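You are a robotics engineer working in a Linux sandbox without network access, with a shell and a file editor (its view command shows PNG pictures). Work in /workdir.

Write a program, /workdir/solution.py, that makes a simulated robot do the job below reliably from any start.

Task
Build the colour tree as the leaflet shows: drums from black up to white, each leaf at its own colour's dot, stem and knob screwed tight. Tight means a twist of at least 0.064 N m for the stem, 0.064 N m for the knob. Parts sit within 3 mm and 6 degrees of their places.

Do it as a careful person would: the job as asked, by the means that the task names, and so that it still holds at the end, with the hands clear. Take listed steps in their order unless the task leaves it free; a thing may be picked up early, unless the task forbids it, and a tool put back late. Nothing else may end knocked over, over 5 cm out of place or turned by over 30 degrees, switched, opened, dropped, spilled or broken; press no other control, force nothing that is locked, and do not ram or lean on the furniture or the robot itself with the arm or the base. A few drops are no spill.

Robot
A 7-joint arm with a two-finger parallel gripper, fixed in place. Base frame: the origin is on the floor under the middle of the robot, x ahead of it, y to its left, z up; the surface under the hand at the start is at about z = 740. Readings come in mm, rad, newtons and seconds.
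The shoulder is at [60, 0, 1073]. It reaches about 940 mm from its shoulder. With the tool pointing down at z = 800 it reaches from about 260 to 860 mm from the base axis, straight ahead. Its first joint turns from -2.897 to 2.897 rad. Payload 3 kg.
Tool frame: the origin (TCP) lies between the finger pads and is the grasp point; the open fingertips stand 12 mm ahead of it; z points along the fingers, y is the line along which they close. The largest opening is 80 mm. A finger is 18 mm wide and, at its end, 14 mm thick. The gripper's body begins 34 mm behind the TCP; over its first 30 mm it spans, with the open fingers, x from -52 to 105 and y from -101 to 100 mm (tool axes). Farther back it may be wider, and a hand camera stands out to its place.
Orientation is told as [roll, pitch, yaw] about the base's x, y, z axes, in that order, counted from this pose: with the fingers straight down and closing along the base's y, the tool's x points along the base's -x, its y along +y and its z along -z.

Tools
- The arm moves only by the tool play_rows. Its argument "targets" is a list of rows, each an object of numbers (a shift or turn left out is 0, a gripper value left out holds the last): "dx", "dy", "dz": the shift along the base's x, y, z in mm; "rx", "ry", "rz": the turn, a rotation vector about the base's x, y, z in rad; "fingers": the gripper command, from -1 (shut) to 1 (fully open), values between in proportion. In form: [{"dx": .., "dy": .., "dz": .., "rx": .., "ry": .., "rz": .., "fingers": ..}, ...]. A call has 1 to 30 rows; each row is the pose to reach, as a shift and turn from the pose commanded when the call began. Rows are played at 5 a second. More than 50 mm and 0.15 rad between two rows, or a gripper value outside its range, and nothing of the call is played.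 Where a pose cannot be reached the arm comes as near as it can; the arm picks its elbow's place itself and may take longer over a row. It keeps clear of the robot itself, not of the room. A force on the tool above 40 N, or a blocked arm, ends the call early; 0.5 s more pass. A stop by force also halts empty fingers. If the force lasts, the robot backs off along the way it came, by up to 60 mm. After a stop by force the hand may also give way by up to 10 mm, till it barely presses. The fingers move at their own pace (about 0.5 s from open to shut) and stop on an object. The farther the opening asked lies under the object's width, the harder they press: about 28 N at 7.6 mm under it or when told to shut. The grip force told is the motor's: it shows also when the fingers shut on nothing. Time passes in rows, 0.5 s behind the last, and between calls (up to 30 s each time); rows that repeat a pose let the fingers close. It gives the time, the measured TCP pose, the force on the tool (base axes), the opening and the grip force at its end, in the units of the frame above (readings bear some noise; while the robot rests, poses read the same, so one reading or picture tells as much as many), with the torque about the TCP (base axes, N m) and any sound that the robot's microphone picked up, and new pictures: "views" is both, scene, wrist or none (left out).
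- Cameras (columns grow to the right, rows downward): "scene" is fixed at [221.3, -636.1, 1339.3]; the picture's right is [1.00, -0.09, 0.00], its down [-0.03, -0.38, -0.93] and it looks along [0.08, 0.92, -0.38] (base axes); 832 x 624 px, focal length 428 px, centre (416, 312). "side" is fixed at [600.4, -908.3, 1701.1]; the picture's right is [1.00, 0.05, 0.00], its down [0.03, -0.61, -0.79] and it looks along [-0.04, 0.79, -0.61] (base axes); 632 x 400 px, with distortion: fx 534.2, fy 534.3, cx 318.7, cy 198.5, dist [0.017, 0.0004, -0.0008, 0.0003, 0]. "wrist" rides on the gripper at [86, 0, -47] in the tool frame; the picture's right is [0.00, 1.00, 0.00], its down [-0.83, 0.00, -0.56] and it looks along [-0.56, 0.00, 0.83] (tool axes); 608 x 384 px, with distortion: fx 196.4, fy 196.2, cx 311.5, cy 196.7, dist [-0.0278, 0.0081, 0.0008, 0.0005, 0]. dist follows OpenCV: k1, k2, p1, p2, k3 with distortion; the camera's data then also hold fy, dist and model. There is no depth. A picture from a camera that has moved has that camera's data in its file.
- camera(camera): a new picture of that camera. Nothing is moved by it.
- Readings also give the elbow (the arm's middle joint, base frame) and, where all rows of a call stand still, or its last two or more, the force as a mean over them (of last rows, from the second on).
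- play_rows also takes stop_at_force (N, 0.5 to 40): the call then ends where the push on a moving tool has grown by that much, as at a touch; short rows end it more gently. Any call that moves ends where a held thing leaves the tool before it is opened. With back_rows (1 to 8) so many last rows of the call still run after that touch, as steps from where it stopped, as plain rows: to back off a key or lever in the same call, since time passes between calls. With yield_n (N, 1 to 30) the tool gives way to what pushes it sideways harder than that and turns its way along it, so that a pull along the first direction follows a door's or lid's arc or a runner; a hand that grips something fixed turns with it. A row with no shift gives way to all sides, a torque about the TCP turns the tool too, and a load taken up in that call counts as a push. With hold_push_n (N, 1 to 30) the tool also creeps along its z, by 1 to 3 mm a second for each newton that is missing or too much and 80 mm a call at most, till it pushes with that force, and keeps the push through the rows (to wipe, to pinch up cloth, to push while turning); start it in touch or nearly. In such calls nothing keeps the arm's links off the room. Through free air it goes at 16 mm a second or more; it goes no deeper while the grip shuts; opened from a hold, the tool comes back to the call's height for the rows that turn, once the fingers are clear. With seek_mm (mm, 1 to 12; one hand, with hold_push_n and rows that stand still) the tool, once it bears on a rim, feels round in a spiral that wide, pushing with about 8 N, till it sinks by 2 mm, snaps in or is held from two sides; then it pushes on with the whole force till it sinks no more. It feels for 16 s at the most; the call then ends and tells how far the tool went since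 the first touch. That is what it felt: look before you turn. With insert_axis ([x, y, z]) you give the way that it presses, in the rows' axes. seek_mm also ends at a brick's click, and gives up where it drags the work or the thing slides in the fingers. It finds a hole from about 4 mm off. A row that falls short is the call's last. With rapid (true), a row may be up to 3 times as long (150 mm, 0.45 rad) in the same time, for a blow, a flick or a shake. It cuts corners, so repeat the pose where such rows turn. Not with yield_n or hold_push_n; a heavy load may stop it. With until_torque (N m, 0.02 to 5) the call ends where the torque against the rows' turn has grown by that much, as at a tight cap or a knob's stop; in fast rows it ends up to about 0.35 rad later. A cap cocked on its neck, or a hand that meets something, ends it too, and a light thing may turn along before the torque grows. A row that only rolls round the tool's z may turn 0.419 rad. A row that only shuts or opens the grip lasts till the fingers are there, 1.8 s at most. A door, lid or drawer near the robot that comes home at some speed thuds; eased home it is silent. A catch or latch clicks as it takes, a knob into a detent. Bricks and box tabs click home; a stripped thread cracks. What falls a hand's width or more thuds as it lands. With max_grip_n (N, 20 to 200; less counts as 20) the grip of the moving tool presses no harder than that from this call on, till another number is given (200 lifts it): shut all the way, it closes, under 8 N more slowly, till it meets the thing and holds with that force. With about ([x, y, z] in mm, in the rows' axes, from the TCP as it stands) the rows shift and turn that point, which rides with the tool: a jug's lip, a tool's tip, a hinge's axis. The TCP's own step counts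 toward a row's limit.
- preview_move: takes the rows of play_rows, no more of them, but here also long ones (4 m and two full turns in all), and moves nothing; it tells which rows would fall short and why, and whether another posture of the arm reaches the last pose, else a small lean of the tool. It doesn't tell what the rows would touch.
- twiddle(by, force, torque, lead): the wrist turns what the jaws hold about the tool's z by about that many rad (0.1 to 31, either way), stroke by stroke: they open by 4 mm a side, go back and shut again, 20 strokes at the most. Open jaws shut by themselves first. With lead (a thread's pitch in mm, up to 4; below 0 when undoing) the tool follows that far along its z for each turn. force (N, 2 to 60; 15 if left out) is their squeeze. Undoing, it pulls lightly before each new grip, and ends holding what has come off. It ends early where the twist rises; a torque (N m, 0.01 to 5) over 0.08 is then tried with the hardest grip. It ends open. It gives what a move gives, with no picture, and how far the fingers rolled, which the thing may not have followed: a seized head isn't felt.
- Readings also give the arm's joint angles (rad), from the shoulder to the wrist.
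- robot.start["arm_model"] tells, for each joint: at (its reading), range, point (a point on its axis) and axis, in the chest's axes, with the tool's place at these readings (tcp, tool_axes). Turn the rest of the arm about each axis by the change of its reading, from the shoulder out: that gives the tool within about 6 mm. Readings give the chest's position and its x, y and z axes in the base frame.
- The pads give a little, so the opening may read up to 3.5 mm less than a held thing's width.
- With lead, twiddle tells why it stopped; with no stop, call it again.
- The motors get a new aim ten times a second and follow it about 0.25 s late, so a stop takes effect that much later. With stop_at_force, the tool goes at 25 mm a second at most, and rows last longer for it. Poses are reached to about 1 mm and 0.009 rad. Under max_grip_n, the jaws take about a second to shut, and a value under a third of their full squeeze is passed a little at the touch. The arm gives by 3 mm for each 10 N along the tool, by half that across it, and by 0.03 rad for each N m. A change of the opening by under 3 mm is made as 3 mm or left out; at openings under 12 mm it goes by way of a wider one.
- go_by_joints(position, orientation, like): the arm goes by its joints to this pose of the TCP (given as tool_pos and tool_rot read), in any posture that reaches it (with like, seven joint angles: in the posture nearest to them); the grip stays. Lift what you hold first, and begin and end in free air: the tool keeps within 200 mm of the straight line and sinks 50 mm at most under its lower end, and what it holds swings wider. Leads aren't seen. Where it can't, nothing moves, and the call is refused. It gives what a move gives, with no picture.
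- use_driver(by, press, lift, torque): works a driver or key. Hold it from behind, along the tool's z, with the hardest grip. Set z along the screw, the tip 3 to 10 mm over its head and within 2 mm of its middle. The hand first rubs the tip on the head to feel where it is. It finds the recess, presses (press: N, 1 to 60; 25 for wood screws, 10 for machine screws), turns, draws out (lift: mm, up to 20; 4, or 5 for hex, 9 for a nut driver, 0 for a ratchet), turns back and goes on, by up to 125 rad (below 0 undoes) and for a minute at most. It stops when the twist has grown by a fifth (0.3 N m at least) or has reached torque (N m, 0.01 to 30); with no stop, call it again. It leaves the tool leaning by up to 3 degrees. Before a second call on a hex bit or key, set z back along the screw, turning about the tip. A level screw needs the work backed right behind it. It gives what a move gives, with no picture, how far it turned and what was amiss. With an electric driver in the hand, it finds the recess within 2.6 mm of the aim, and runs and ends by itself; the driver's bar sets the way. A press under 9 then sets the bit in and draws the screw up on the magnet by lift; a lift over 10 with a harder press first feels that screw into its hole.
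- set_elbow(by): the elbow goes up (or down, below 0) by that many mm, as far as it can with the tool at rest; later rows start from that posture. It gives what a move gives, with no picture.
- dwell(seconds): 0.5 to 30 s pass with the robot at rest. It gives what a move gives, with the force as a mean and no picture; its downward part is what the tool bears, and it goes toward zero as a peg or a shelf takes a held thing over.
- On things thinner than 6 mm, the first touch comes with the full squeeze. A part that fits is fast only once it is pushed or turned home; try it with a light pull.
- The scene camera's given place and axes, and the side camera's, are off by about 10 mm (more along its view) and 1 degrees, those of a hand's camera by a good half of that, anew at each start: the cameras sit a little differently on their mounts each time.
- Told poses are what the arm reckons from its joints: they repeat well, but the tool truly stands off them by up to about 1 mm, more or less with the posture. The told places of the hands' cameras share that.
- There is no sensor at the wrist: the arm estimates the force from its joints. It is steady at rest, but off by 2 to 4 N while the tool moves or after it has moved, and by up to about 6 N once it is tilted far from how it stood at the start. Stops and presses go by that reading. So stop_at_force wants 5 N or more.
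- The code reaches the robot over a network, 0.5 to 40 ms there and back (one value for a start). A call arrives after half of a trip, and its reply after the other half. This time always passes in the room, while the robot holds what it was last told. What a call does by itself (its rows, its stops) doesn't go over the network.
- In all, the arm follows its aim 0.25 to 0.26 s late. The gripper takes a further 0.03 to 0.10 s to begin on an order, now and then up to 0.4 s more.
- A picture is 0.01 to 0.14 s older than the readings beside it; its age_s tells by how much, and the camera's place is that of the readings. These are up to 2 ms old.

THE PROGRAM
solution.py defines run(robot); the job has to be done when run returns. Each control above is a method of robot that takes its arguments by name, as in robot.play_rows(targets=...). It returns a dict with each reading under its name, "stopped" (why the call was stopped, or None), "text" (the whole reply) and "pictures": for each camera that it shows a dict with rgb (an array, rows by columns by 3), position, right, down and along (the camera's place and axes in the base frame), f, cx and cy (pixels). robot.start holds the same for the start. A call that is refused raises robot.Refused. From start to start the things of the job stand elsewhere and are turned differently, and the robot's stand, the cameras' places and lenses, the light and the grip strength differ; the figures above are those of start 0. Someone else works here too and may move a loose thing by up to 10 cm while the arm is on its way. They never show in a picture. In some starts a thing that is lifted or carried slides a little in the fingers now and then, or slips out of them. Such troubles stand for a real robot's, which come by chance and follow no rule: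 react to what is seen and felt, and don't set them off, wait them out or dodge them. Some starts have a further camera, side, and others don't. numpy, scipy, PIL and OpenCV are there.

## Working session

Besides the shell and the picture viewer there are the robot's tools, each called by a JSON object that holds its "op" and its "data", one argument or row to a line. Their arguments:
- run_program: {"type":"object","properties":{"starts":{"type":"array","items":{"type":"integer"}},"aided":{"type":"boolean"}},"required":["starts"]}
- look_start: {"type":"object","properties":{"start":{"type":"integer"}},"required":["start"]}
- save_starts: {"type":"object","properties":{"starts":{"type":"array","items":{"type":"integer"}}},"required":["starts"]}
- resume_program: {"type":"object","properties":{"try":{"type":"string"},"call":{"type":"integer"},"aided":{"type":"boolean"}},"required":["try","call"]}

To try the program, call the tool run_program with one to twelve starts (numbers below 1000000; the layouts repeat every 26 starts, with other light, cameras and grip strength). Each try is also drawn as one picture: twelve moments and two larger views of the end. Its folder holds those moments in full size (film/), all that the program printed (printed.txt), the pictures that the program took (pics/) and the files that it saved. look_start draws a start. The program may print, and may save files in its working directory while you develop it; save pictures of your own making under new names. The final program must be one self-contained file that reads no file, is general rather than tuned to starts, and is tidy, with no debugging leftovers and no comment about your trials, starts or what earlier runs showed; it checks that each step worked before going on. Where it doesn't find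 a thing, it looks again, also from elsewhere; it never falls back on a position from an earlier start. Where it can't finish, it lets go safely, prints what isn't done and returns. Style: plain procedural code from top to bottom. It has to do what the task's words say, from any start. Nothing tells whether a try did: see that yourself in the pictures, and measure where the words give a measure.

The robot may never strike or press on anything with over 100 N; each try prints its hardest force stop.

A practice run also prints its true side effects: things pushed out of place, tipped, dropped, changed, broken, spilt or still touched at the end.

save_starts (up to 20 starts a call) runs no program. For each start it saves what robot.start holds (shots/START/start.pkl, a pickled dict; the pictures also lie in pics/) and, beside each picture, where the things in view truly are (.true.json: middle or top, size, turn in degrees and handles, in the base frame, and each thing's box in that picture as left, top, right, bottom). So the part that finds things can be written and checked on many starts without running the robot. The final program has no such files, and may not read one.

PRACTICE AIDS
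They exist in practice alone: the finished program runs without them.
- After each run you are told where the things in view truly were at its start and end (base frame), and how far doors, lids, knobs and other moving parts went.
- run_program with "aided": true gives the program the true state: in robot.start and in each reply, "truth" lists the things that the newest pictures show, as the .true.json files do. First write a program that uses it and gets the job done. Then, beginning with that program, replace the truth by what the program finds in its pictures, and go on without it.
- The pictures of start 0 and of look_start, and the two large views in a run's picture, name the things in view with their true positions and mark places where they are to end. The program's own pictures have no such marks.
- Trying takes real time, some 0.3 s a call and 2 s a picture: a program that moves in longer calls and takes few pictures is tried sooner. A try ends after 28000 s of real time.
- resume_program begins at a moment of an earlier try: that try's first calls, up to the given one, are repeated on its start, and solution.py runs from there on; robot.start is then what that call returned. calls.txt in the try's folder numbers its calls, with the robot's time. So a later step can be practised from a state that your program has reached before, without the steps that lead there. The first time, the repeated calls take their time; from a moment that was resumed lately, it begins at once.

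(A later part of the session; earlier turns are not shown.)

```bash
cd /workdir && cat src/00_head.py src/10_geo.py src/15_move.py
```

```text
"""Builds the colour tree: stem, five drums, ten leaves, crown disc and knob.

Everything is found with the wrist camera, which is first calibrated on the dots of the base.
Lengths are in mm and angles in rad. A hand attitude is (yaw, pitch, roll): at zero pitch and
roll the fingers point down, and the camera looks from behind them along the yaw.
"""
from itertools import product
from types import SimpleNamespace

import cv2
import numpy as np
from scipy.ndimage import distance_transform_edt, gaussian_filter1d, map_coordinates
from scipy.optimize import least_squares, linear_sum_assignment
from scipy.spatial import cKDTree
from scipy.spatial.transform import Rotation

TABLE = 740.0
BASE_TOP, BASE_RADIUS = TABLE + 24, 104.0
DOT_Z, DOT_RING, DOT_RADIUS = BASE_TOP + 0.4, 98.0, 5.25
DOTS = {  # counter-clockwise round the base, with their usual look
    'green': (25, 81, 37), 'teal': (21, 100, 101), 'light blue': (32, 113, 165),
    'dark blue': (30, 48, 107), 'purple': (85, 48, 109), 'pink': (175, 56, 100),
    'red': (144, 18, 6), 'orange': (162, 67, 6), 'yellow': (154, 123, 11), 'lime': (91, 111, 16)}
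DOT_ANGLES = np.arange(10) * np.pi / 5
LEAVES = {  # in the leaflet's order, with the cells of each row from the top down
    'light blue': (3, 5, 4, 3, 2), 'teal': (3, 4, 4, 3, 2), 'green': (3, 4, 5, 3, 2),
    'dark blue': (3, 3, 4, 5, 4), 'lime': (4, 5, 3, 2, 1), 'purple': (3, 4, 4, 5, 3),
    'yellow': (5, 4, 3, 2, 1), 'pink': (4, 5, 4, 3, 2), 'red': (3, 4, 5, 4, 2),
    'orange': (3, 5, 4, 2, 1)}

CELL, ROW, FOOT_LENGTH, LEAF_HEIGHT, LEAF_HALF = 17.0, 24.0, 68.0, 133.0, 2.0
RACK_FLOOR, RACK_TOP, RACK_PITCH = TABLE + 6, TABLE + 26, 38.0
SLOT_FLOOR, SLOT_START = BASE_TOP - 14, 22.5
DRUMS = ('black drum', 'dark grey drum', 'mid grey drum', 'pale grey drum', 'white drum')
DRUM_HEIGHT = 24.0
STACK_TOP, STEM_SHOULDER, STEM_TIP = BASE_TOP + 120, BASE_TOP + 134, BASE_TOP + 145.8
KINDS = {'stem': 'holder', **dict.fromkeys(DRUMS, 'drum'), 'crown': 'crown', 'knob': 'knob'}
SHAPES = {  # outlines of the round parts as (radius, height); the stem stands in a holder
    'drum': ((19.8, 0), (19.8, 24)), 'knob': ((13.9, 0), (15.1, 13.5), (13.4, 19), (7, 23)),
    'holder': ((25.5, 0), (25.5, 20)), 'crown': ((35.8, 0), (35.8, 3.5))}
CIRCLES = {'drum': ((19.8, 24), (6.2, 24)), 'crown': ((14, 14), (6.3, 14)), 'knob': (), 'holder': ()}  # edges on top
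BULKS = {'drum': (19.8, 24), 'crown': (35.8, 3.5), 'knob': (14.5, 21)}  # radius, length
TINTS = {'drum': (0.25, 0.63), 'crown': (-0.1, -0.4), 'knob': (0.25, 0.63)}  # log green and blue to red, against the table
GRIPS = {'holder': (137, 11), 'drum': (15, 38), 'crown': (17, 27), 'knob': (16, 28)}  # height, width
LEAF_GRIP, GRIP_OUT = 118.0, 37.0  # from a leaf's foot, and from its straight edge
FACE_GRIP = np.diag([1.0, -1.0, -1.0])  # the tool's axes in a leaf's frame
OVERHANG, SIDE_LIFT = 38.0, 170.0
TWIST = 0.1
SWEEP = ((0, 3, 0), (-1.5, 3, 0.05), (-3, 3, 0.1), (-3, 2, 0.15), (-3, 0.5, 0.15), (-3, -0.5, 0.15),
         (-2, -1, 0.15), (-1, -1.2, 0.15), (0, -1.2, 0.15), (1, -1.5, 0.15), (2, -1.7, 0.15), (2, -1.7, 0.15),
         (1, -2, 0.12), (1, -2, 0.09), (1, -2, 0.06), (1, -2, 0.03), (1, -2, 0), (0, -2.5, 0), (0, -2.5, 0))

SHOULDER = np.array([60.0, 0.0, 1073.0])
CAMERA_IN_TOOL = np.array([85.8, 0.0, -46.8])
CAMERA_AXIS = np.array([-0.562, 0.0, 0.827])
FINGER = [(x, out, z, 5) for x in (-4, 4) for out in (5, 9) for z in (7, 0)] + [(0, 10, -10, 10), (0, 13, -22, 13)]
HAND = [(0, y, z, 28) for y in range(-76, 77, 19) for z in (-59, -90)] + [  # balls (x, y, z, radius)
    (88, 0, -52, 22), (55, 0, -72, 14), (-34, 0, -56, 18), (0, 0, -135, 52), (0, 0, -200, 70)]
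UP = np.array([0.0, 0.0, 1.0])
CLEAR, HIGH = TABLE + 215, TABLE + 335  # heights that clear the tree, and also the leaflet
SPARE = 20.0

job = SimpleNamespace()


class Stuck(Exception):
    """A step can't be finished."""


# ---------------------------------------------------------------- geometry and pictures

def wrap(angle):
    return (angle + np.pi) % (2 * np.pi) - np.pi


def heading(angle):
    """Level unit vector(s) at that angle."""
    return np.stack([np.cos(angle), np.sin(angle), np.zeros_like(angle)], -1)


def at_height(p, z):
    return np.array([p[0], p[1], z], float)


def azimuth(p):
    return np.arctan2(p[1] - SHOULDER[1], p[0] - SHOULDER[0])


def apart(p, q):
    return np.hypot(p[0] - q[0], p[1] - q[1])


def dot(a, b):
    return np.sum(a * b, -1)


def turned(rotvec):
    return Rotation.from_rotvec(rotvec).as_matrix()


def turn_between(axes, other):
    return Rotation.from_matrix(other @ axes.T).as_rotvec()


def tool_axes(attitude):
    return Rotation.from_euler('xyz', np.asarray(attitude, float)[..., ::-1]).as_matrix() @ np.diag([-1.0, 1.0, -1.0])


def attitude_of(axes):
    return Rotation.from_matrix(axes @ np.diag([-1.0, 1.0, -1.0])).as_euler('xyz')[..., ::-1]


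def placed(pose, points):
    """Points given in the frame of a pose (origin, axes), as they lie in the room."""
    return pose[0] + np.asarray(points, float) @ pose[1].T


def view_of(reply):
    """The wrist picture of a reply, with the camera's data and the tool's pose."""
    c = reply['pictures']['wrist']
    tcp, tool = np.array(reply['tool_pos'], float), tool_axes(np.array(reply['tool_rot'])[::-1])
    return SimpleNamespace(
        rgb=np.asarray(c['rgb'], np.float32), place=tcp + tool @ CAMERA_IN_TOOL,
        axes=np.array([c['right'], c['down'], c['along']], float),
        focal=np.array([c['f'], c.get('fy', c['f'])]), centre=np.array([c['cx'], c['cy']]),
        dist=np.array(c.get('dist', np.zeros(5)), float), tcp=tcp, tool=tool, opening=reply['opening'])


def camera_pose(view, mount=None):
    """The camera's place and axes, corrected for how it truly sits on its mount."""
    mount = job.mount if mount is None else mount
    return view.place + mount[:3] @ view.axes + mount[6] * UP, turned(mount[3:6]).T @ view.axes


def project(view, points, mount=None):
    """Pixels of points; what lies behind or far beside the camera lands outside the picture."""
    place, axes = camera_pose(view, mount)
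    q = (np.asarray(points, float) - place) @ axes.T
    depth = np.maximum(q[..., 2], 1e-3)
    x, y = np.clip(q[..., 0] / depth, -3, 3), np.clip(q[..., 1] / depth, -3, 3)
    k1, k2, p1, p2, k3 = view.dist
    r = x * x + y * y
    g = 1 + r * (k1 + r * (k2 + r * k3))
    return view.centre + view.focal * np.stack([x * g + 2 * p1 * x * y + p2 * (r + 2 * x * x),
                                                y * g + p1 * (r + 2 * y * y) + 2 * p2 * x * y], -1)


def in_sight(view, points):
    """Which points lie in the picture and are not behind the robot's own hand."""
    uv = project(view, points)
    rows, columns = view.rgb.shape[:2]
    framed = (uv[..., 0] > 2) & (uv[..., 0] < columns - 3) & (uv[..., 1] > 2) & (uv[..., 1] < rows - 45)
    eye = (camera_pose(view)[0] - view.tcp) @ view.tool
    ray = (np.asarray(points, float) - view.tcp) @ view.tool - eye
    for x in (-12.0, 0.0, 12.0):
        t = (x - eye[0]) / np.minimum(ray[..., 0], -1e-6)
        side = np.abs(eye[1] + t * ray[..., 1]) - view.opening / 2
        z = eye[2] + t * ray[..., 2]
        framed &= ~((t < 1) & (z < 15) & (side > -3) & (side < 19 + np.clip(8 - z, 0, 40)))
    return framed


def sample(image, uv):
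    """Picture values at an array of pixels."""
    flat = np.asarray(uv, np.float32).reshape(-1, 2)
    padded = np.concatenate([flat, np.zeros((-len(flat) % 512, 2), np.float32)]).reshape(-1, 512, 2)
    values = cv2.remap(image, padded[..., 0], padded[..., 1], cv2.INTER_LINEAR, borderMode=cv2.BORDER_REPLICATE)
    return values.reshape(-1, *image.shape[2:])[:len(flat)].reshape(np.shape(uv)[:-1] + image.shape[2:])


def colours_at(view, points):
    return sample(view.rgb, project(view, points))


def level_grid(middle, half, step):
    """A square of points on the level plane through middle; columns run along x, rows along y."""
    ticks = np.arange(-half, half + step / 2, step)
    x, y = np.meshgrid(ticks, ticks)
    return np.asarray(middle, float) + np.stack([x, y, np.zeros_like(x)], -1)


def blurred(image, sigma):
    return cv2.GaussianBlur(np.asarray(image, np.float32), (0, 0), sigma)


def shifted(image, dx, dy):
    """The image as read dx columns and dy rows further on."""
    return cv2.warpAffine(image, np.array([[1.0, 0, -dx], [0, 1.0, -dy]]), image.shape[1::-1])


def evolve(cost, trials, spread, generations):
    """The row of least cost, bred from the best of the trials by ever smaller chance steps."""
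    chance = np.random.default_rng(0)
    for generation in range(generations):
        best = trials[np.argsort(cost(trials))[:30]]
        steps = chance.normal(size=(300, len(spread))) * spread * 0.86 ** generation
        trials = np.concatenate([best, np.repeat(best, 10, 0) + steps])
    return best[0]


def tint(rgb):
    """Colour without its brightness."""
    rgb = np.asarray(rgb, np.float32) + 6
    return rgb / np.linalg.norm(rgb, axis=-1, keepdims=True)


# ---------------------------------------------------------------- moving

def note(reply, aim=None):
    """Keeps the newest readings, and the pose last commanded: aim, or else the one read."""
    job.reply, job.opening = reply, reply['opening']
    job.tcp = np.array(reply['tool_pos'], float)
    job.tool = tool_axes(np.array(reply['tool_rot'])[::-1])
    job.attitude = attitude_of(job.tool)
    around = azimuth(job.tcp) - reply['joint angles'][6]
    job.attitude[0] = around + wrap(job.attitude[0] - around)
    job.aim = aim or (job.tcp, job.tool)
    return reply['stopped']


def within_wrist_range(attitude, p):
    """The same attitude, its yaw counted so that the wrist can take it at p."""
    middle = azimuth(p) + np.pi / 4
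    return np.array([middle + wrap(attitude[0] - middle), attitude[1], attitude[2]])


def spare_reach(p, attitude):
    """How many mm the arm has left before it is stretched out, at that pose or at each of many."""
    along = tool_axes(attitude)[..., 2]
    to_wrist = np.asarray(p) - 207 * along - SHOULDER
    lengthwise = np.sum(to_wrist * along, -1)
    crosswise = np.linalg.norm(to_wrist - lengthwise[..., None] * along, axis=-1)
    return 717 - np.hypot(lengthwise, crosswise - 88)


def wrist_angles(p, tools):
    """About how far the last three joints are turned at each of many poses, with the elbow up."""
    along = tools[:, :, 2]
    wrist = flange = p - 207 * along - SHOULDER
    for _ in range(3):
        outward, length = heading(np.arctan2(wrist[:, 1], wrist[:, 0])), np.linalg.norm(wrist, axis=1)
        at_wrist = np.arccos(np.clip((length ** 2 + 47620) / (786 * length), -1, 1))
        slope = (np.arccos(-wrist[:, 2] / length) - at_wrist - 0.21)[:, None]
        forearm, level = np.sin(slope) * outward - np.cos(slope) * UP, np.cross(UP, outward)
        inward, aside = dot(np.cross(forearm, along), level), dot(along, level)
        way = np.where((inward < 0) & (np.abs(aside) < 0.3), -1, 1)
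        hinge = way[:, None] * np.cross(forearm, along) + 0.05 * level
        wrist = flange + 88 * np.cross(hinge, along) / np.linalg.norm(hinge, axis=1, keepdims=True)
    roll = np.arctan2(dot(hinge, tools[:, :, 0]), dot(hinge, tools[:, :, 1]))
    return (np.arctan2(way * aside, way * inward + 0.05), way * np.arccos(dot(forearm, along)),
            wrap(roll + np.pi / 4) - np.pi / 4)


def spare_room(p, tools):
    """How far the arm is from its limits at each of many poses; 1 rad of the wrist counts as 100 mm."""
    _, bend, roll = wrist_angles(p, tools)
    return np.min([spare_reach(p, attitude_of(tools)) - SPARE, 100 * (bend + 0.55),
                   100 * (2.8 - np.abs(roll + np.pi / 4))], 0)


def drawn_in(p, attitude):
    """The place p, drawn toward the robot as far as the arm's reach asks."""
    while spare_reach(p, attitude) < 12 and apart(p, SHOULDER) > 300:
        p = p - 2 * heading(azimuth(p))
    return p


def finger_command(opening):
    return float(np.clip(opening / 40 - 1, -1, 1))


def play(poses, opening=None, picture=False, **options):
    """Plays a list of (position, tool axes); tells why it was stopped, if it was."""
    for first in range(0, len(poses), 30):
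        part, rows = poses[first:first + 30], []
        for p, axes in part:
            values = np.r_[p - job.aim[0], turn_between(job.aim[1], axes)]
            rows.append(dict(zip(('dx', 'dy', 'dz', 'rx', 'ry', 'rz'), map(float, values))))
            if opening is not None:
                rows[-1]['fingers'] = finger_command(opening)
        if picture and first + 30 >= len(poses):
            options['views'] = 'wrist'
        stopped = note(job.robot.play_rows(targets=rows, **options))
        trace('play', job.tcp, job.attitude, 'err', job.tcp - p, 'F', job.reply['ft_force'], job.opening, (stopped or '')[:60], 't', job.reply['time_s'], 'q3', job.reply['joint angles'][2])
        error, twist = job.tcp - p, turn_between(axes, job.tool)
        if stopped or np.linalg.norm(error) > 5 or np.linalg.norm(twist) > 0.04:
            return stopped or 'short'
        trust = 0.0 if 'stop_at_force' in options else 0.4
        job.aim = (p + trust * error, turned(trust * twist) @ axes)
    return None


def path(p, attitude, step, swing, near):
    """Poses in even steps from the tool's pose to another; shorter ones with the arm stretched."""
    shift, turn = np.asarray(p, float) - job.tcp, np.asarray(attitude, float) - job.attitude
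    count = max(1, np.ceil(np.linalg.norm(shift) / step), np.ceil(np.linalg.norm(turn) / swing))
    poses, t = [], 0.0
    while t < 1 - 1e-6:
        spare = spare_reach(job.tcp + shift * t, job.attitude + turn * t)
        t = min(1.0, t + np.clip(spare / 60, min(1.0, 8 / step), 1) / count)
        place, way = job.tcp + shift * t, job.attitude + turn * t
        poses.append((drawn_in(place, way) if near else place, tool_axes(way)))
    return poses


def move(p, attitude=None, step=45.0, swing=0.13, rest=0, near=False, **options):
    """Goes straight to a pose and rests there for so many rows; tells why it was stopped, if it was.

    With near, the way bends toward the robot where it would be out of reach.
    """
    attitude = job.attitude if attitude is None else np.asarray(attitude, float)
    for _ in range(4):
        poses = path(p, attitude, step, swing, near)
        stopped = play(poses + poses[-1:] * rest, **options)
        if stopped != 'short':
            break
        trace('short', [l for l in job.reply['text'].split('\n') if 'reach' in l or 'joint a' in l])
        step, swing = step / 2, swing / 2
    return stopped


def go(pose, **options):
    return move(pose[0], within_wrist_range(attitude_of(pose[1]), pose[0]), **options)


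def take_posture(p, attitude):
    """Goes by the joints to a pose, in the posture that has the elbow over the hand."""
    joints, tool = job.reply['joint angles'], tool_axes(attitude)
    like = [azimuth(p - 207 * tool[:, 2]), joints[1], 0.0, joints[3], *np.ravel(wrist_angles(p[None], tool[None]))]
    try:
        note(job.robot.go_by_joints(position=p.tolist(), orientation=list(wrap(np.array(attitude[::-1]))), like=like))
    except job.robot.Refused:
        note(job.robot.set_elbow(by=100))
    trace('elbow', np.array(job.reply['joint angles']), job.tcp, job.attitude, job.reply['time_s'])


def raise_elbow():
    """Brings an elbow that has wandered sideways back over the hand."""
    joints = job.reply['joint angles']
    if abs(joints[2]) > 0.3 and -3.6 < wrist_angles(job.tcp[None], job.tool[None])[2][0] < 2.03:
        if abs(joints[1] * joints[2]) > 0.2:
            move(job.tcp + 50 * abs(joints[1] * joints[2]) * UP)
        take_posture(job.tcp, job.attitude)


def travel(p, attitude, clear=HIGH, **options):
    """Goes to a pose by way of the height clear, where nothing stands in the way."""
    attitude = within_wrist_range(attitude, p)
    for _ in range(2):
        stopped = job.tcp[2] < clear - 5 and move(at_height(job.tcp, clear), near=True)
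        stopped = stopped or move(at_height(p, max(p[2], clear)), attitude, near=True)
        if stopped != 'short':
            break
        toward = azimuth(job.tcp)
        take_posture(at_height(SHOULDER + 500 * heading(toward), HIGH + 60), (toward, 0.0, 0.0))
    raise_elbow()
    return stopped or move(p, attitude, rest=2, **options)


def set_fingers(opening):
    note(job.robot.play_rows(targets=[{'fingers': finger_command(opening)}] * 2), job.aim)
    return job.opening


def snapshot():
    """A picture from where the hand is now."""
    if 'wrist' not in (job.reply.get('pictures') or {}):
        note(job.robot.play_rows(targets=[{}], views='wrist'), job.aim)
    view = view_of(job.reply)
    keep(view)
    return view


def look_from(p, attitude, **options):
    travel(p, attitude, picture=True, **options)
    return snapshot()


def look_at(target, distance, attitude, **options):
    """A picture from that distance, with the target a little before the picture's middle."""
    axes = tool_axes(np.asarray(attitude, float))
    aim = turned([0, 0.2, 0]) @ CAMERA_AXIS
    return look_from(drawn_in(target - axes @ (CAMERA_IN_TOOL + aim * distance), attitude), attitude, **options)


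def look_round(angle, radius, pitch=0.2):
    """A picture from high up, looking outward from the robot at that azimuth."""
    p = at_height(SHOULDER + radius * heading(angle), HIGH)
    return look_from(p, (angle, pitch, 0), opening=80)


def look_all_round(middle):
    """Five pictures of a place, from high up and from all sides."""
    attitudes = [(azimuth(middle) + turn, 0, 0) for turn in (3.1, 1.9, 0.7, -0.5, -1.7)]
    return [look_from(drawn_in(at_height(middle - 90 * heading(attitude[0]), HIGH), attitude), attitude, opening=80)
            for attitude in attitudes]
```

```bash
cd /workdir && cat src/20_base.py src/30_survey.py src/50_leaves.py
```

```text
# ---------------------------------------------------------------- the base and the camera's mount

def dot_places(base):
    """Middles of the ten dots of a base at (x, y, angle of the first dot)."""
    return at_height(base, DOT_Z) + DOT_RING * heading(base[2] + DOT_ANGLES)


def search_base(view, middle, half, last=None):
    """The best match for a ring of ten dots with a dark slot leading to each: (score, base).

    The dots' colours tell how it is turned; in doubt, it has turned little from the angle last.
    """
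    step = 2.0
    grid = level_grid(at_height(middle, DOT_Z), half, step)
    seen = cv2.erode(in_sight(view, grid).astype(np.uint8), np.ones((5, 5)))
    image = np.log(colours_at(view, grid) + 12)
    dots = np.minimum(np.linalg.norm(blurred(image, 1.2) - blurred(image, 3.5), axis=2), 0.25) * seen
    grey = image.mean(2)
    slots = np.clip(blurred(grey, 3) - blurred(grey, 0.7), -0.15, 0.15) * seen
    slots = blurred(slots, 0.7)
    best = (-np.inf, None)
    for angle in np.arange(18) * np.pi / 90:
        score = np.zeros_like(dots)
        for way in angle + DOT_ANGLES:
            on, off = heading(way)[:2] / step, heading(way + np.pi / 10)[:2] / step
            score += shifted(dots, *on * DOT_RING) - shifted(dots, *off * 85)
            for radius in (45, 62, 79):
                score += 0.5 * (shifted(slots, *on * radius) - shifted(slots, *off * radius))
        peak = np.unravel_index(score.argmax(), score.shape)
        if score[peak] > best[0]:
            best = (score[peak], np.array([*grid[peak][:2], angle]))
    score, base = best
    found, usual = tint(colours_at(view, dot_places(base))), tint(list(DOTS.values()))
    match = np.array([np.maximum(np.sum(np.roll(found, -k, 0) * usual, 1), 0.9).sum() for k in range(10)])
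    if last is not None:
        match += 0.12 * (np.abs(wrap(base[2] + DOT_ANGLES - last)) < np.pi / 10)
    base[2] += DOT_ANGLES[np.argmax(match)]
    return score * (max(match) > 9.45), base


def locate_dot(view, guess):
    """The middle of the dot near guess, or None if no whole dot is seen there."""
    step = 0.4
    offsets = level_grid(np.zeros(3), 9.2, step)
    radius = np.linalg.norm(offsets, axis=2)
    middle = np.array(guess, float)
    for turn in range(6):
        if not in_sight(view, middle + offsets[::23, ::23] * 0.7).all():
            return None
        image = colours_at(view, middle + offsets)
        inner = np.median(image[radius < 3], 0)
        outer = np.median(image[(radius > 6.5) & (radius < 8)], 0)
        contrast = np.linalg.norm(inner - outer) + 1e-3
        weight = np.clip((0.65 - np.linalg.norm(image - inner, axis=2) / contrast) / 0.3, 0, 1)
        weight = weight * (radius < (9 if turn < 2 else 6.8)) + 1e-9
        middle = middle + np.tensordot(weight, offsets) / weight.sum()
    size = np.sqrt(weight.sum() / np.pi) * step
    return middle if contrast > 18 and abs(size - DOT_RADIUS) < 0.8 else None


def dots_in(view, base):
    """Numbers and places of the dots that a view shows near where they are expected."""
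    found = [(k, locate_dot(view, p)) for k, p in enumerate(dot_places(base))]
    found = [(k, p) for k, p in found if p is not None]
    return np.array([k for k, _ in found], int), np.array([p for _, p in found]).reshape(-1, 3)


def calibrate(views, base):
    """Finds how the camera sits on its mount, and the base, from the dots in several views."""
    sightings = []
    for view in views:
        score, rough = search_base(view, base, 135)
        if score > 1.2:
            numbers, places = dots_in(view, rough)
            sightings.append((view, numbers, project(view, places)))
    if sum(len(numbers) >= 5 for _, numbers, _ in sightings) < 4:
        return None

    def misfit(x):
        errors = [(project(view, dot_places(x[:3])[numbers], x[3:]) - uv).ravel() for view, numbers, uv in sightings]
        return np.concatenate(errors + [x[3:] * [0.02, 0.02, 0.02, 10, 10, 10, 0.4]])

    fit = least_squares(misfit, np.r_[base, np.zeros(7)], loss='soft_l1', f_scale=0.3, x_scale='jac')
    spread = np.median(np.abs(fit.fun))
    trace('calibration', fit.x, spread, [len(n) for _, n, _ in sightings])
    if spread > 0.4:
        return None
    job.mount = fit.x[3:]
    return fit.x[:3]


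def update_base(view):
    """Corrects the base's pose from the dots in a view; tells whether enough of them agreed."""
    numbers, places = dots_in(view, job.base)
    if len(numbers) < 3:
        return False
    fit = least_squares(lambda base: (dot_places(base)[numbers] - places)[:, :2].ravel(), job.base,
                        loss='cauchy', f_scale=0.25, x_scale=[1, 1, 0.01])
    agreeing = np.linalg.norm(fit.fun.reshape(-1, 2), axis=1) < 0.9
    trace('base', fit.x, fit.x - job.base, len(numbers), agreeing.sum(), np.abs(fit.fun).mean())
    if agreeing.sum() < 3:
        return False
    job.base = fit.x
    return True


# ---------------------------------------------------------------- getting to know the table

def learn_colours(views):
    """Takes the table's colour from round the base, and each leaf's hue from its dot."""
    ring = at_height(job.base, TABLE) + 135 * heading(np.arange(90) * np.pi / 45)
    job.table_colour = np.median(np.concatenate([colours_at(v, ring)[in_sight(v, ring)] for v in views]), 0)
    dots = np.median([colours_at(view, dot_places(job.base)) for view in views], 0)
    job.hues = dict(zip(DOTS, hue_and_saturation(dots)[0]))


def find_base():
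    """Looks round till the base is seen, then calibrates the camera on it."""
    here = azimuth(job.tcp)
    for angle in (0.45, here, -0.2, 1.1, -0.85, 1.7, -1.5):
        view = look_round(angle, 500)
        score, base = search_base(view, SHOULDER + 560 * heading(angle), 480)
        if score < 2:
            continue
        middle, toward = at_height(base, DOT_Z), azimuth(base)
        views = [look_at(middle, distance, (toward + yaw, pitch, 0), clear=TABLE + 220)
                 for distance, yaw, pitch in ((290, -1.5, 0.35), (280, -0.5, -0.05), (270, 0.4, 0.3),
                                              (380, 1.3, 0.15), (260, 2.6, 0.45))]
        base = calibrate(views + [view], base)
        if base is not None:
            job.base = base
            learn_colours(views)
            return views + [view]
    raise Stuck('the base was not found')


def survey():
    """Pictures of the whole table from an inner and an outer arc."""
    toward = azimuth(job.base)
    stations = ((0, 440), (0.5, 440), (0.95, 520), (0.62, 690), (0.3, 690), (-0.3, 690), (-0.62, 690),
                (-0.9, 560), (-0.5, 440))
    return [look_round(toward + turn, radius, 0.12) for turn, radius in stations]


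# ---------------------------------------------------------------- seeing the leaves
# A standing leaf is (x, y, angle): its straight edge and the way its stepped edge faces.

def hue_and_saturation(rgb):
    """Of colours as they would look in a light where the table has its usual colour."""
    balanced = (np.asarray(rgb) * np.array([150, 118, 82]) / job.table_colour / 255).astype(np.float32)
    hsv = cv2.cvtColor(balanced.reshape(1, -1, 3), cv2.COLOR_RGB2HSV).reshape(balanced.shape)
    return np.radians(hsv[..., 0]), hsv[..., 1] * np.clip(hsv[..., 2] / 0.12, 0, 1)


def likeness(name, hue, saturation, wood=0.44):
    """How much colours look like the leaf of that name, from 0 to 1. Hues within wood of the table's must be vivid."""
    to_others = np.array([wrap(other - job.hues[name]) for key, other in job.hues.items() if key != name])
    off = wrap(hue - job.hues[name])
    gap = np.where(off > 0, to_others[to_others > 0].min(), -to_others[to_others < 0].max())
    least = 0.15 + 0.42 * np.exp(-(wrap(hue - 0.53) / wood) ** 2)
    return np.exp(-(off / (0.5 * gap)) ** 4) * np.clip((saturation - least) / 0.15, 0, 1)


def colour_volume(views, points, names):
    """For each name, the share of the views in which each point has that leaf's colour."""
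    total, count = np.zeros((len(names),) + points.shape[:-1], np.float32), 0.0
    for view in views:
        distance = np.linalg.norm(points - view.place, axis=-1)
        seen = in_sight(view, points) * np.minimum(1, (300 / distance) ** 2)
        hue, saturation = hue_and_saturation(colours_at(view, points))
        total += [likeness(name, hue, saturation) * seen for name in names]
        count = count + seen
    return total / (count + 0.2 * len(views))


def match_leaf(views, name, middle, floor=RACK_FLOOR):
    """The standing leaf near middle that best explains the views' colours: (score, leaf)."""
    step, widths = 2.0, np.array(LEAVES[name][:1] + LEAVES[name][:4]) * CELL
    depths = np.array([1, 12, 36, 60, 84])
    weights = np.array([4.0, 1.0, 1.0, 0.7, 0.4])
    grid = level_grid(at_height(middle, floor + LEAF_HEIGHT), 90, step)
    volume = colour_volume(views, grid - depths[:, None, None, None] * UP, [name])[0]
    offsets = level_grid(np.zeros(3), 60, step)
    best = (-1.0, None)
    for angle in np.arange(120) * np.pi / 60:
        along, across = offsets @ heading(angle) + 40, offsets @ heading(angle + np.pi / 2)
        score = 0
        for layer, width, weight in zip(volume, widths, weights):
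            on = np.exp(-(across / 2) ** 2) * np.clip(np.minimum(along, width - along) / 2 + 0.5, 0, 1)
            near = (np.abs(across) < 9) & (along > -14) & (along < width + 14)
            kernel = on / on.sum() - 0.7 * near / near.sum()
            score = score + weight * cv2.filter2D(layer, -1, kernel.astype(np.float32), borderType=cv2.BORDER_CONSTANT)
        peak = np.unravel_index(score.argmax(), score.shape)
        if score[peak] > best[0]:
            best = (score[peak], np.array([*(grid[peak] - 40 * heading(angle))[:2], angle]))
    return best[0] / weights.sum(), best[1]


def slots_apart(leaf, other):
    """How many slots of one rack other stands to the left of leaf, or None if they don't share one."""
    shift = at_height(other, 0) - at_height(leaf, 0)
    along, across = shift @ heading(leaf[2]), shift @ heading(leaf[2] + np.pi / 2)
    count = int(round(across / RACK_PITCH))
    parallel = abs(wrap(other[2] - leaf[2])) < 0.14 and abs(along) < 7 + 0.07 * abs(across)
    return count if parallel and abs(across - count * RACK_PITCH) < 5 and abs(count) < 5 else None


def rack_slot(rack, number):
    """The pose of a leaf in that slot of a rack, which is given as the pose of its slot 0."""
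    return np.array([*(rack[:2] + number * RACK_PITCH * heading(rack[2] + np.pi / 2)[:2]), rack[2]])


def top_edge(leaf, name, top=RACK_FLOOR + LEAF_HEIGHT):
    return at_height(leaf, top) + np.arange(4, LEAVES[name][0] * CELL - 3, 2.0)[:, None] * heading(leaf[2])


def find_leaves(views, names):
    """Where the named leaves stand. Clear ones give the racks, whose other slots are then tried."""
    grid = level_grid(at_height(job.base, RACK_FLOOR + LEAF_HEIGHT), 560, 4.0)
    volumes = colour_volume(views, grid - np.array([2, 30])[:, None, None, None] * UP, names).mean(1)
    loose = {}
    for name, volume in zip(names, volumes):
        volume = blurred(volume, 3) - 0.7 * blurred(volume, 9)
        peaks = (volume == cv2.dilate(volume, np.ones((25, 25)))) & (volume >= 0.6 * volume.max())
        likely = grid[peaks][np.argsort(-volume[peaks])[:2]]
        loose[name] = max((match_leaf(views, name, p) for p in likely), key=lambda match: match[0])
    found, free = {}, []
    for seed in sorted(loose, key=lambda name: -loose[name][0]):
        if seed in found:
            continue
        numbers = {name: slots_apart(loose[seed][1], loose[name][1]) for name in loose if name not in found}
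        numbers = {name: k for name, k in numbers.items() if k or name == seed}
        if len(numbers) < 2:
            continue

        def misfit(rack):
            errors = np.array([rack_slot(rack, k) - loose[name][1] for name, k in numbers.items()])
            return np.r_[errors[:, :2].ravel(), 50 * wrap(errors[:, 2])]

        rack = least_squares(misfit, loose[seed][1]).x
        found.update({name: rack_slot(rack, k) for name, k in numbers.items()})
        free += [rack_slot(rack, k) for k in range(max(numbers.values()) - 4, min(numbers.values()) + 5)
                 if k not in numbers.values()]
    for name in [name for name in names if name not in found]:
        options = free + [loose[name][1]]
        scores = [colour_volume(views, top_edge(leaf, name) - UP, [name]).mean() for leaf in options]
        scores[-1] *= 0.4 if free else 1
        trace('leaf', name, np.array(scores))
        if max(scores) > 0.04:
            found[name] = options[int(np.argmax(scores))]
    return found


# A leaf's full pose is (corner, axes): the outer lower corner of its foot, and as columns the
# ways toward its stepped edge, through its thickness and toward its top.

def leaf_pose(leaf, floor, tilt=0.0):
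    """The full pose of a leaf that stands on floor, leaning outward by tilt."""
    along, across = heading(leaf[2]), heading(leaf[2] + np.pi / 2)
    return at_height(leaf, floor) + FOOT_LENGTH * along, turned(across * tilt) @ np.array([along, across, UP]).T


def standing(pose):
    """The (x, y, angle) of a leaf that stands at that full pose."""
    return np.array([*placed(pose, [-FOOT_LENGTH, 0, 0])[:2], np.arctan2(pose[1][1, 0], pose[1][0, 0])])


def leaf_boxes(name):
    """The rows and the foot of a leaf as (left, bottom, right, top), counted from its corner."""
    rows = [(-FOOT_LENGTH, LEAF_HEIGHT - ROW * (k + 1), cells * CELL - FOOT_LENGTH, LEAF_HEIGHT - ROW * k)
            for k, cells in enumerate(LEAVES[name])]
    return np.array(rows + [(-FOOT_LENGTH, 0, 0, LEAF_HEIGHT - 5 * ROW)])


def bearing(eye, points):
    """The angle from straight down toward the straight edge, at which eye sees points of a leaf."""
    return np.arctan2(eye[0] - points[..., 0], eye[2] - points[..., -1])


def pierce(name, eye, bearings):
    """The points at which sight lines in a leaf's plane enter it and leave it."""
    ways = -np.stack([np.sin(bearings), np.zeros_like(bearings), np.cos(bearings)], -1)
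    t = (leaf_boxes(name).reshape(-1, 2, 2) - eye[::2]) / (ways[:, None, None, ::2] + 1e-9)
    enter, leave = t.min(2).max(2), t.max(2).min(2)
    hit = enter <= leave
    enter, leave = np.where(hit, enter, 400).min(1), np.where(hit, leave, 0).max(1)
    return [eye * [1, 0, 1] + ways * depth[:, None] for depth in (enter, leave)]


def leaf_corners(name, eye):
    """The corners of a leaf that eye sees, by rising bearing."""
    boxes = leaf_boxes(name)
    corners = np.unique(np.concatenate([boxes[:1, [0, 3]], boxes[:, [2, 1]], boxes[:, [2, 3]]]), axis=0)
    corners = corners[np.argsort(bearing(eye, corners))]
    met = [pierce(name, eye, bearing(eye, corners) + off)[0][:, ::2] for off in (-0.002, 0.002)]
    return corners[np.min([np.linalg.norm(m - corners, axis=1) for m in met], 0) < 4]


def fit_leaf_sideways(view, name, pose, reach):
    """Corrects a standing leaf's pose across its plane, from the sides of the strip that it makes edge-on."""
    corner, axes = pose
    eye = (camera_pose(view)[0] - corner) @ axes
    ends = bearing(eye, leaf_corners(name, eye)[[0, -1]])
    near, far = pierce(name, eye, np.linspace(ends[0] + 0.015, ends[1] - 0.03, 70))
    used = (np.linalg.norm(near - eye, axis=1) < 300) & (near[:, 2] > 25)
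    near, far = near[used], far[used]
    nearer = np.linalg.norm(near - eye, axis=1) / np.linalg.norm(far - eye, axis=1)
    ticks = np.arange(-2 * reach - 6, 2 * reach + 6, 0.2)
    edges = edge_strength(view, corner + near @ axes.T, np.tile(axes[:, 1], (len(near), 1)), ticks)
    offsets, turns = np.meshgrid(np.arange(-reach, reach, 0.15), np.arange(-reach, reach, 0.15))
    middle = offsets[..., None] + turns[..., None] * (near[:, 0] + 34) / 51
    rows = np.broadcast_to(np.arange(len(near)), middle.shape)
    score = 0
    for side in (-1, 1):
        edge = middle + side * LEAF_HALF
        edge = side * np.maximum(side * edge, side * (eye[1] + (edge - eye[1]) * nearer))
        score = score + map_coordinates(edges, [rows, (edge - ticks[0]) / 0.2], order=1).mean(2) / 2
    peak = np.unravel_index(score.argmax(), score.shape)
    offset, turn = offsets[peak], turns[peak]
    return (corner + axes[:, 1] * (offset + turn * 34 / 51), axes @ turned([0, 0, turn / 51])), score[peak]


def fit_leaf_lengthwise(view, name, pose, reach):
    """Corrects a standing leaf's pose along its plane, from its corners and from the rack's sides."""
    corner, axes = pose
    eye = (camera_pose(view)[0] - corner) @ axes
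    corners = leaf_corners(name, eye)
    ends = bearing(eye, corners[[0, -1]])
    bearings = np.arange(ends[0] - 0.2, ends[1] + 0.2, 0.001)
    near = pierce(name, eye, np.clip(bearings, ends[0] + 0.002, ends[1] - 0.002))[0]
    depth = np.minimum(np.linalg.norm((near - eye)[:, ::2], axis=1), 250)
    points = eye * [1, 0, 1] - depth[:, None] * np.stack([np.sin(bearings), 0 * bearings, np.cos(bearings)], -1)
    points = corner + points @ axes.T
    line, left, right = (np.mean([colours_at(view, points + y * axes[:, 1]) for y in offsets], 0)
                         for offsets in ((-0.9, 0, 0.9), (-6, -5), (5, 6)))
    slope = np.linalg.norm(gaussian_filter1d(line, 3, axis=0, order=1), axis=1) * 5
    edges = slope / (slope + 0.1 * np.linalg.norm(gaussian_filter1d(line, 8, axis=0), axis=1) + 3)
    edges *= project(view, points)[:, 1] < view.rgb.shape[0] - 40
    strip = np.minimum(np.linalg.norm(line - left, axis=1), np.linalg.norm(line - right, axis=1))
    strip = strip / (strip + 0.1 * np.linalg.norm(line, axis=1) + 1e-3)
    clues = [0.5 * edges] * len(corners)
    for end, inward in ((0, 1), (-1, -1)):
        inside = inward * (bearings - ends[end])
        own = np.median(line[(inside > 0.04) & (inside < 0.12)], 0)
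        alike = np.exp(-np.sum((tint(line) - tint(own)) ** 2, axis=1) / 0.13 ** 2)
        alike = gaussian_filter1d(alike * np.minimum(1, 2.2 * line.sum(1) / (own.sum() + 1)) + strip, 8)
        clues[end] = edges * (0.3 + 2 * np.clip(np.roll(alike, -16 * inward) - np.roll(alike, 16 * inward), 0, 1))
    shifts = np.arange(-reach, reach, 0.2)
    rims = np.array([(x, y, RACK_TOP - RACK_FLOOR) for x in (-FOOT_LENGTH - 8.5, 8) for y in (-22, -15, 15, 22)])
    rack = edge_strength(view, corner + rims @ axes.T, np.tile(axes[:, 0], (8, 1)), shifts).mean(0)
    score = 3 * gaussian_filter1d(rack, 5)
    for point, clue in zip(corners, clues):
        score += (point[1] > 25) * np.interp(bearing(eye, point + np.outer(shifts, [1, 0])), bearings, clue)
    return corner + axes[:, 0] * shifts[score.argmax()], axes


def fit_leaf(view, name, pose):
    """A standing leaf's pose from an edge-on view, and how clearly its sides show."""
    pose, _ = fit_leaf_sideways(view, name, pose, 7.0)
    return fit_leaf_sideways(view, name, fit_leaf_lengthwise(view, name, pose, 9.0), 2.0)


def colour_name(view, name, pose, names):
    """Which of the named leaves the top edge of a leaf at that pose looks most like."""
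    spots = [(x - FOOT_LENGTH, 0, LEAF_HEIGHT) for x in np.arange(6, LEAVES[name][0] * CELL - 4, 2.0)]
    hue, saturation = hue_and_saturation(np.median(colours_at(view, pose[0] + spots @ pose[1].T), 0))
    return min(names, key=lambda key: abs(wrap(job.hues[key] - hue))) if saturation > 0.2 else None
```

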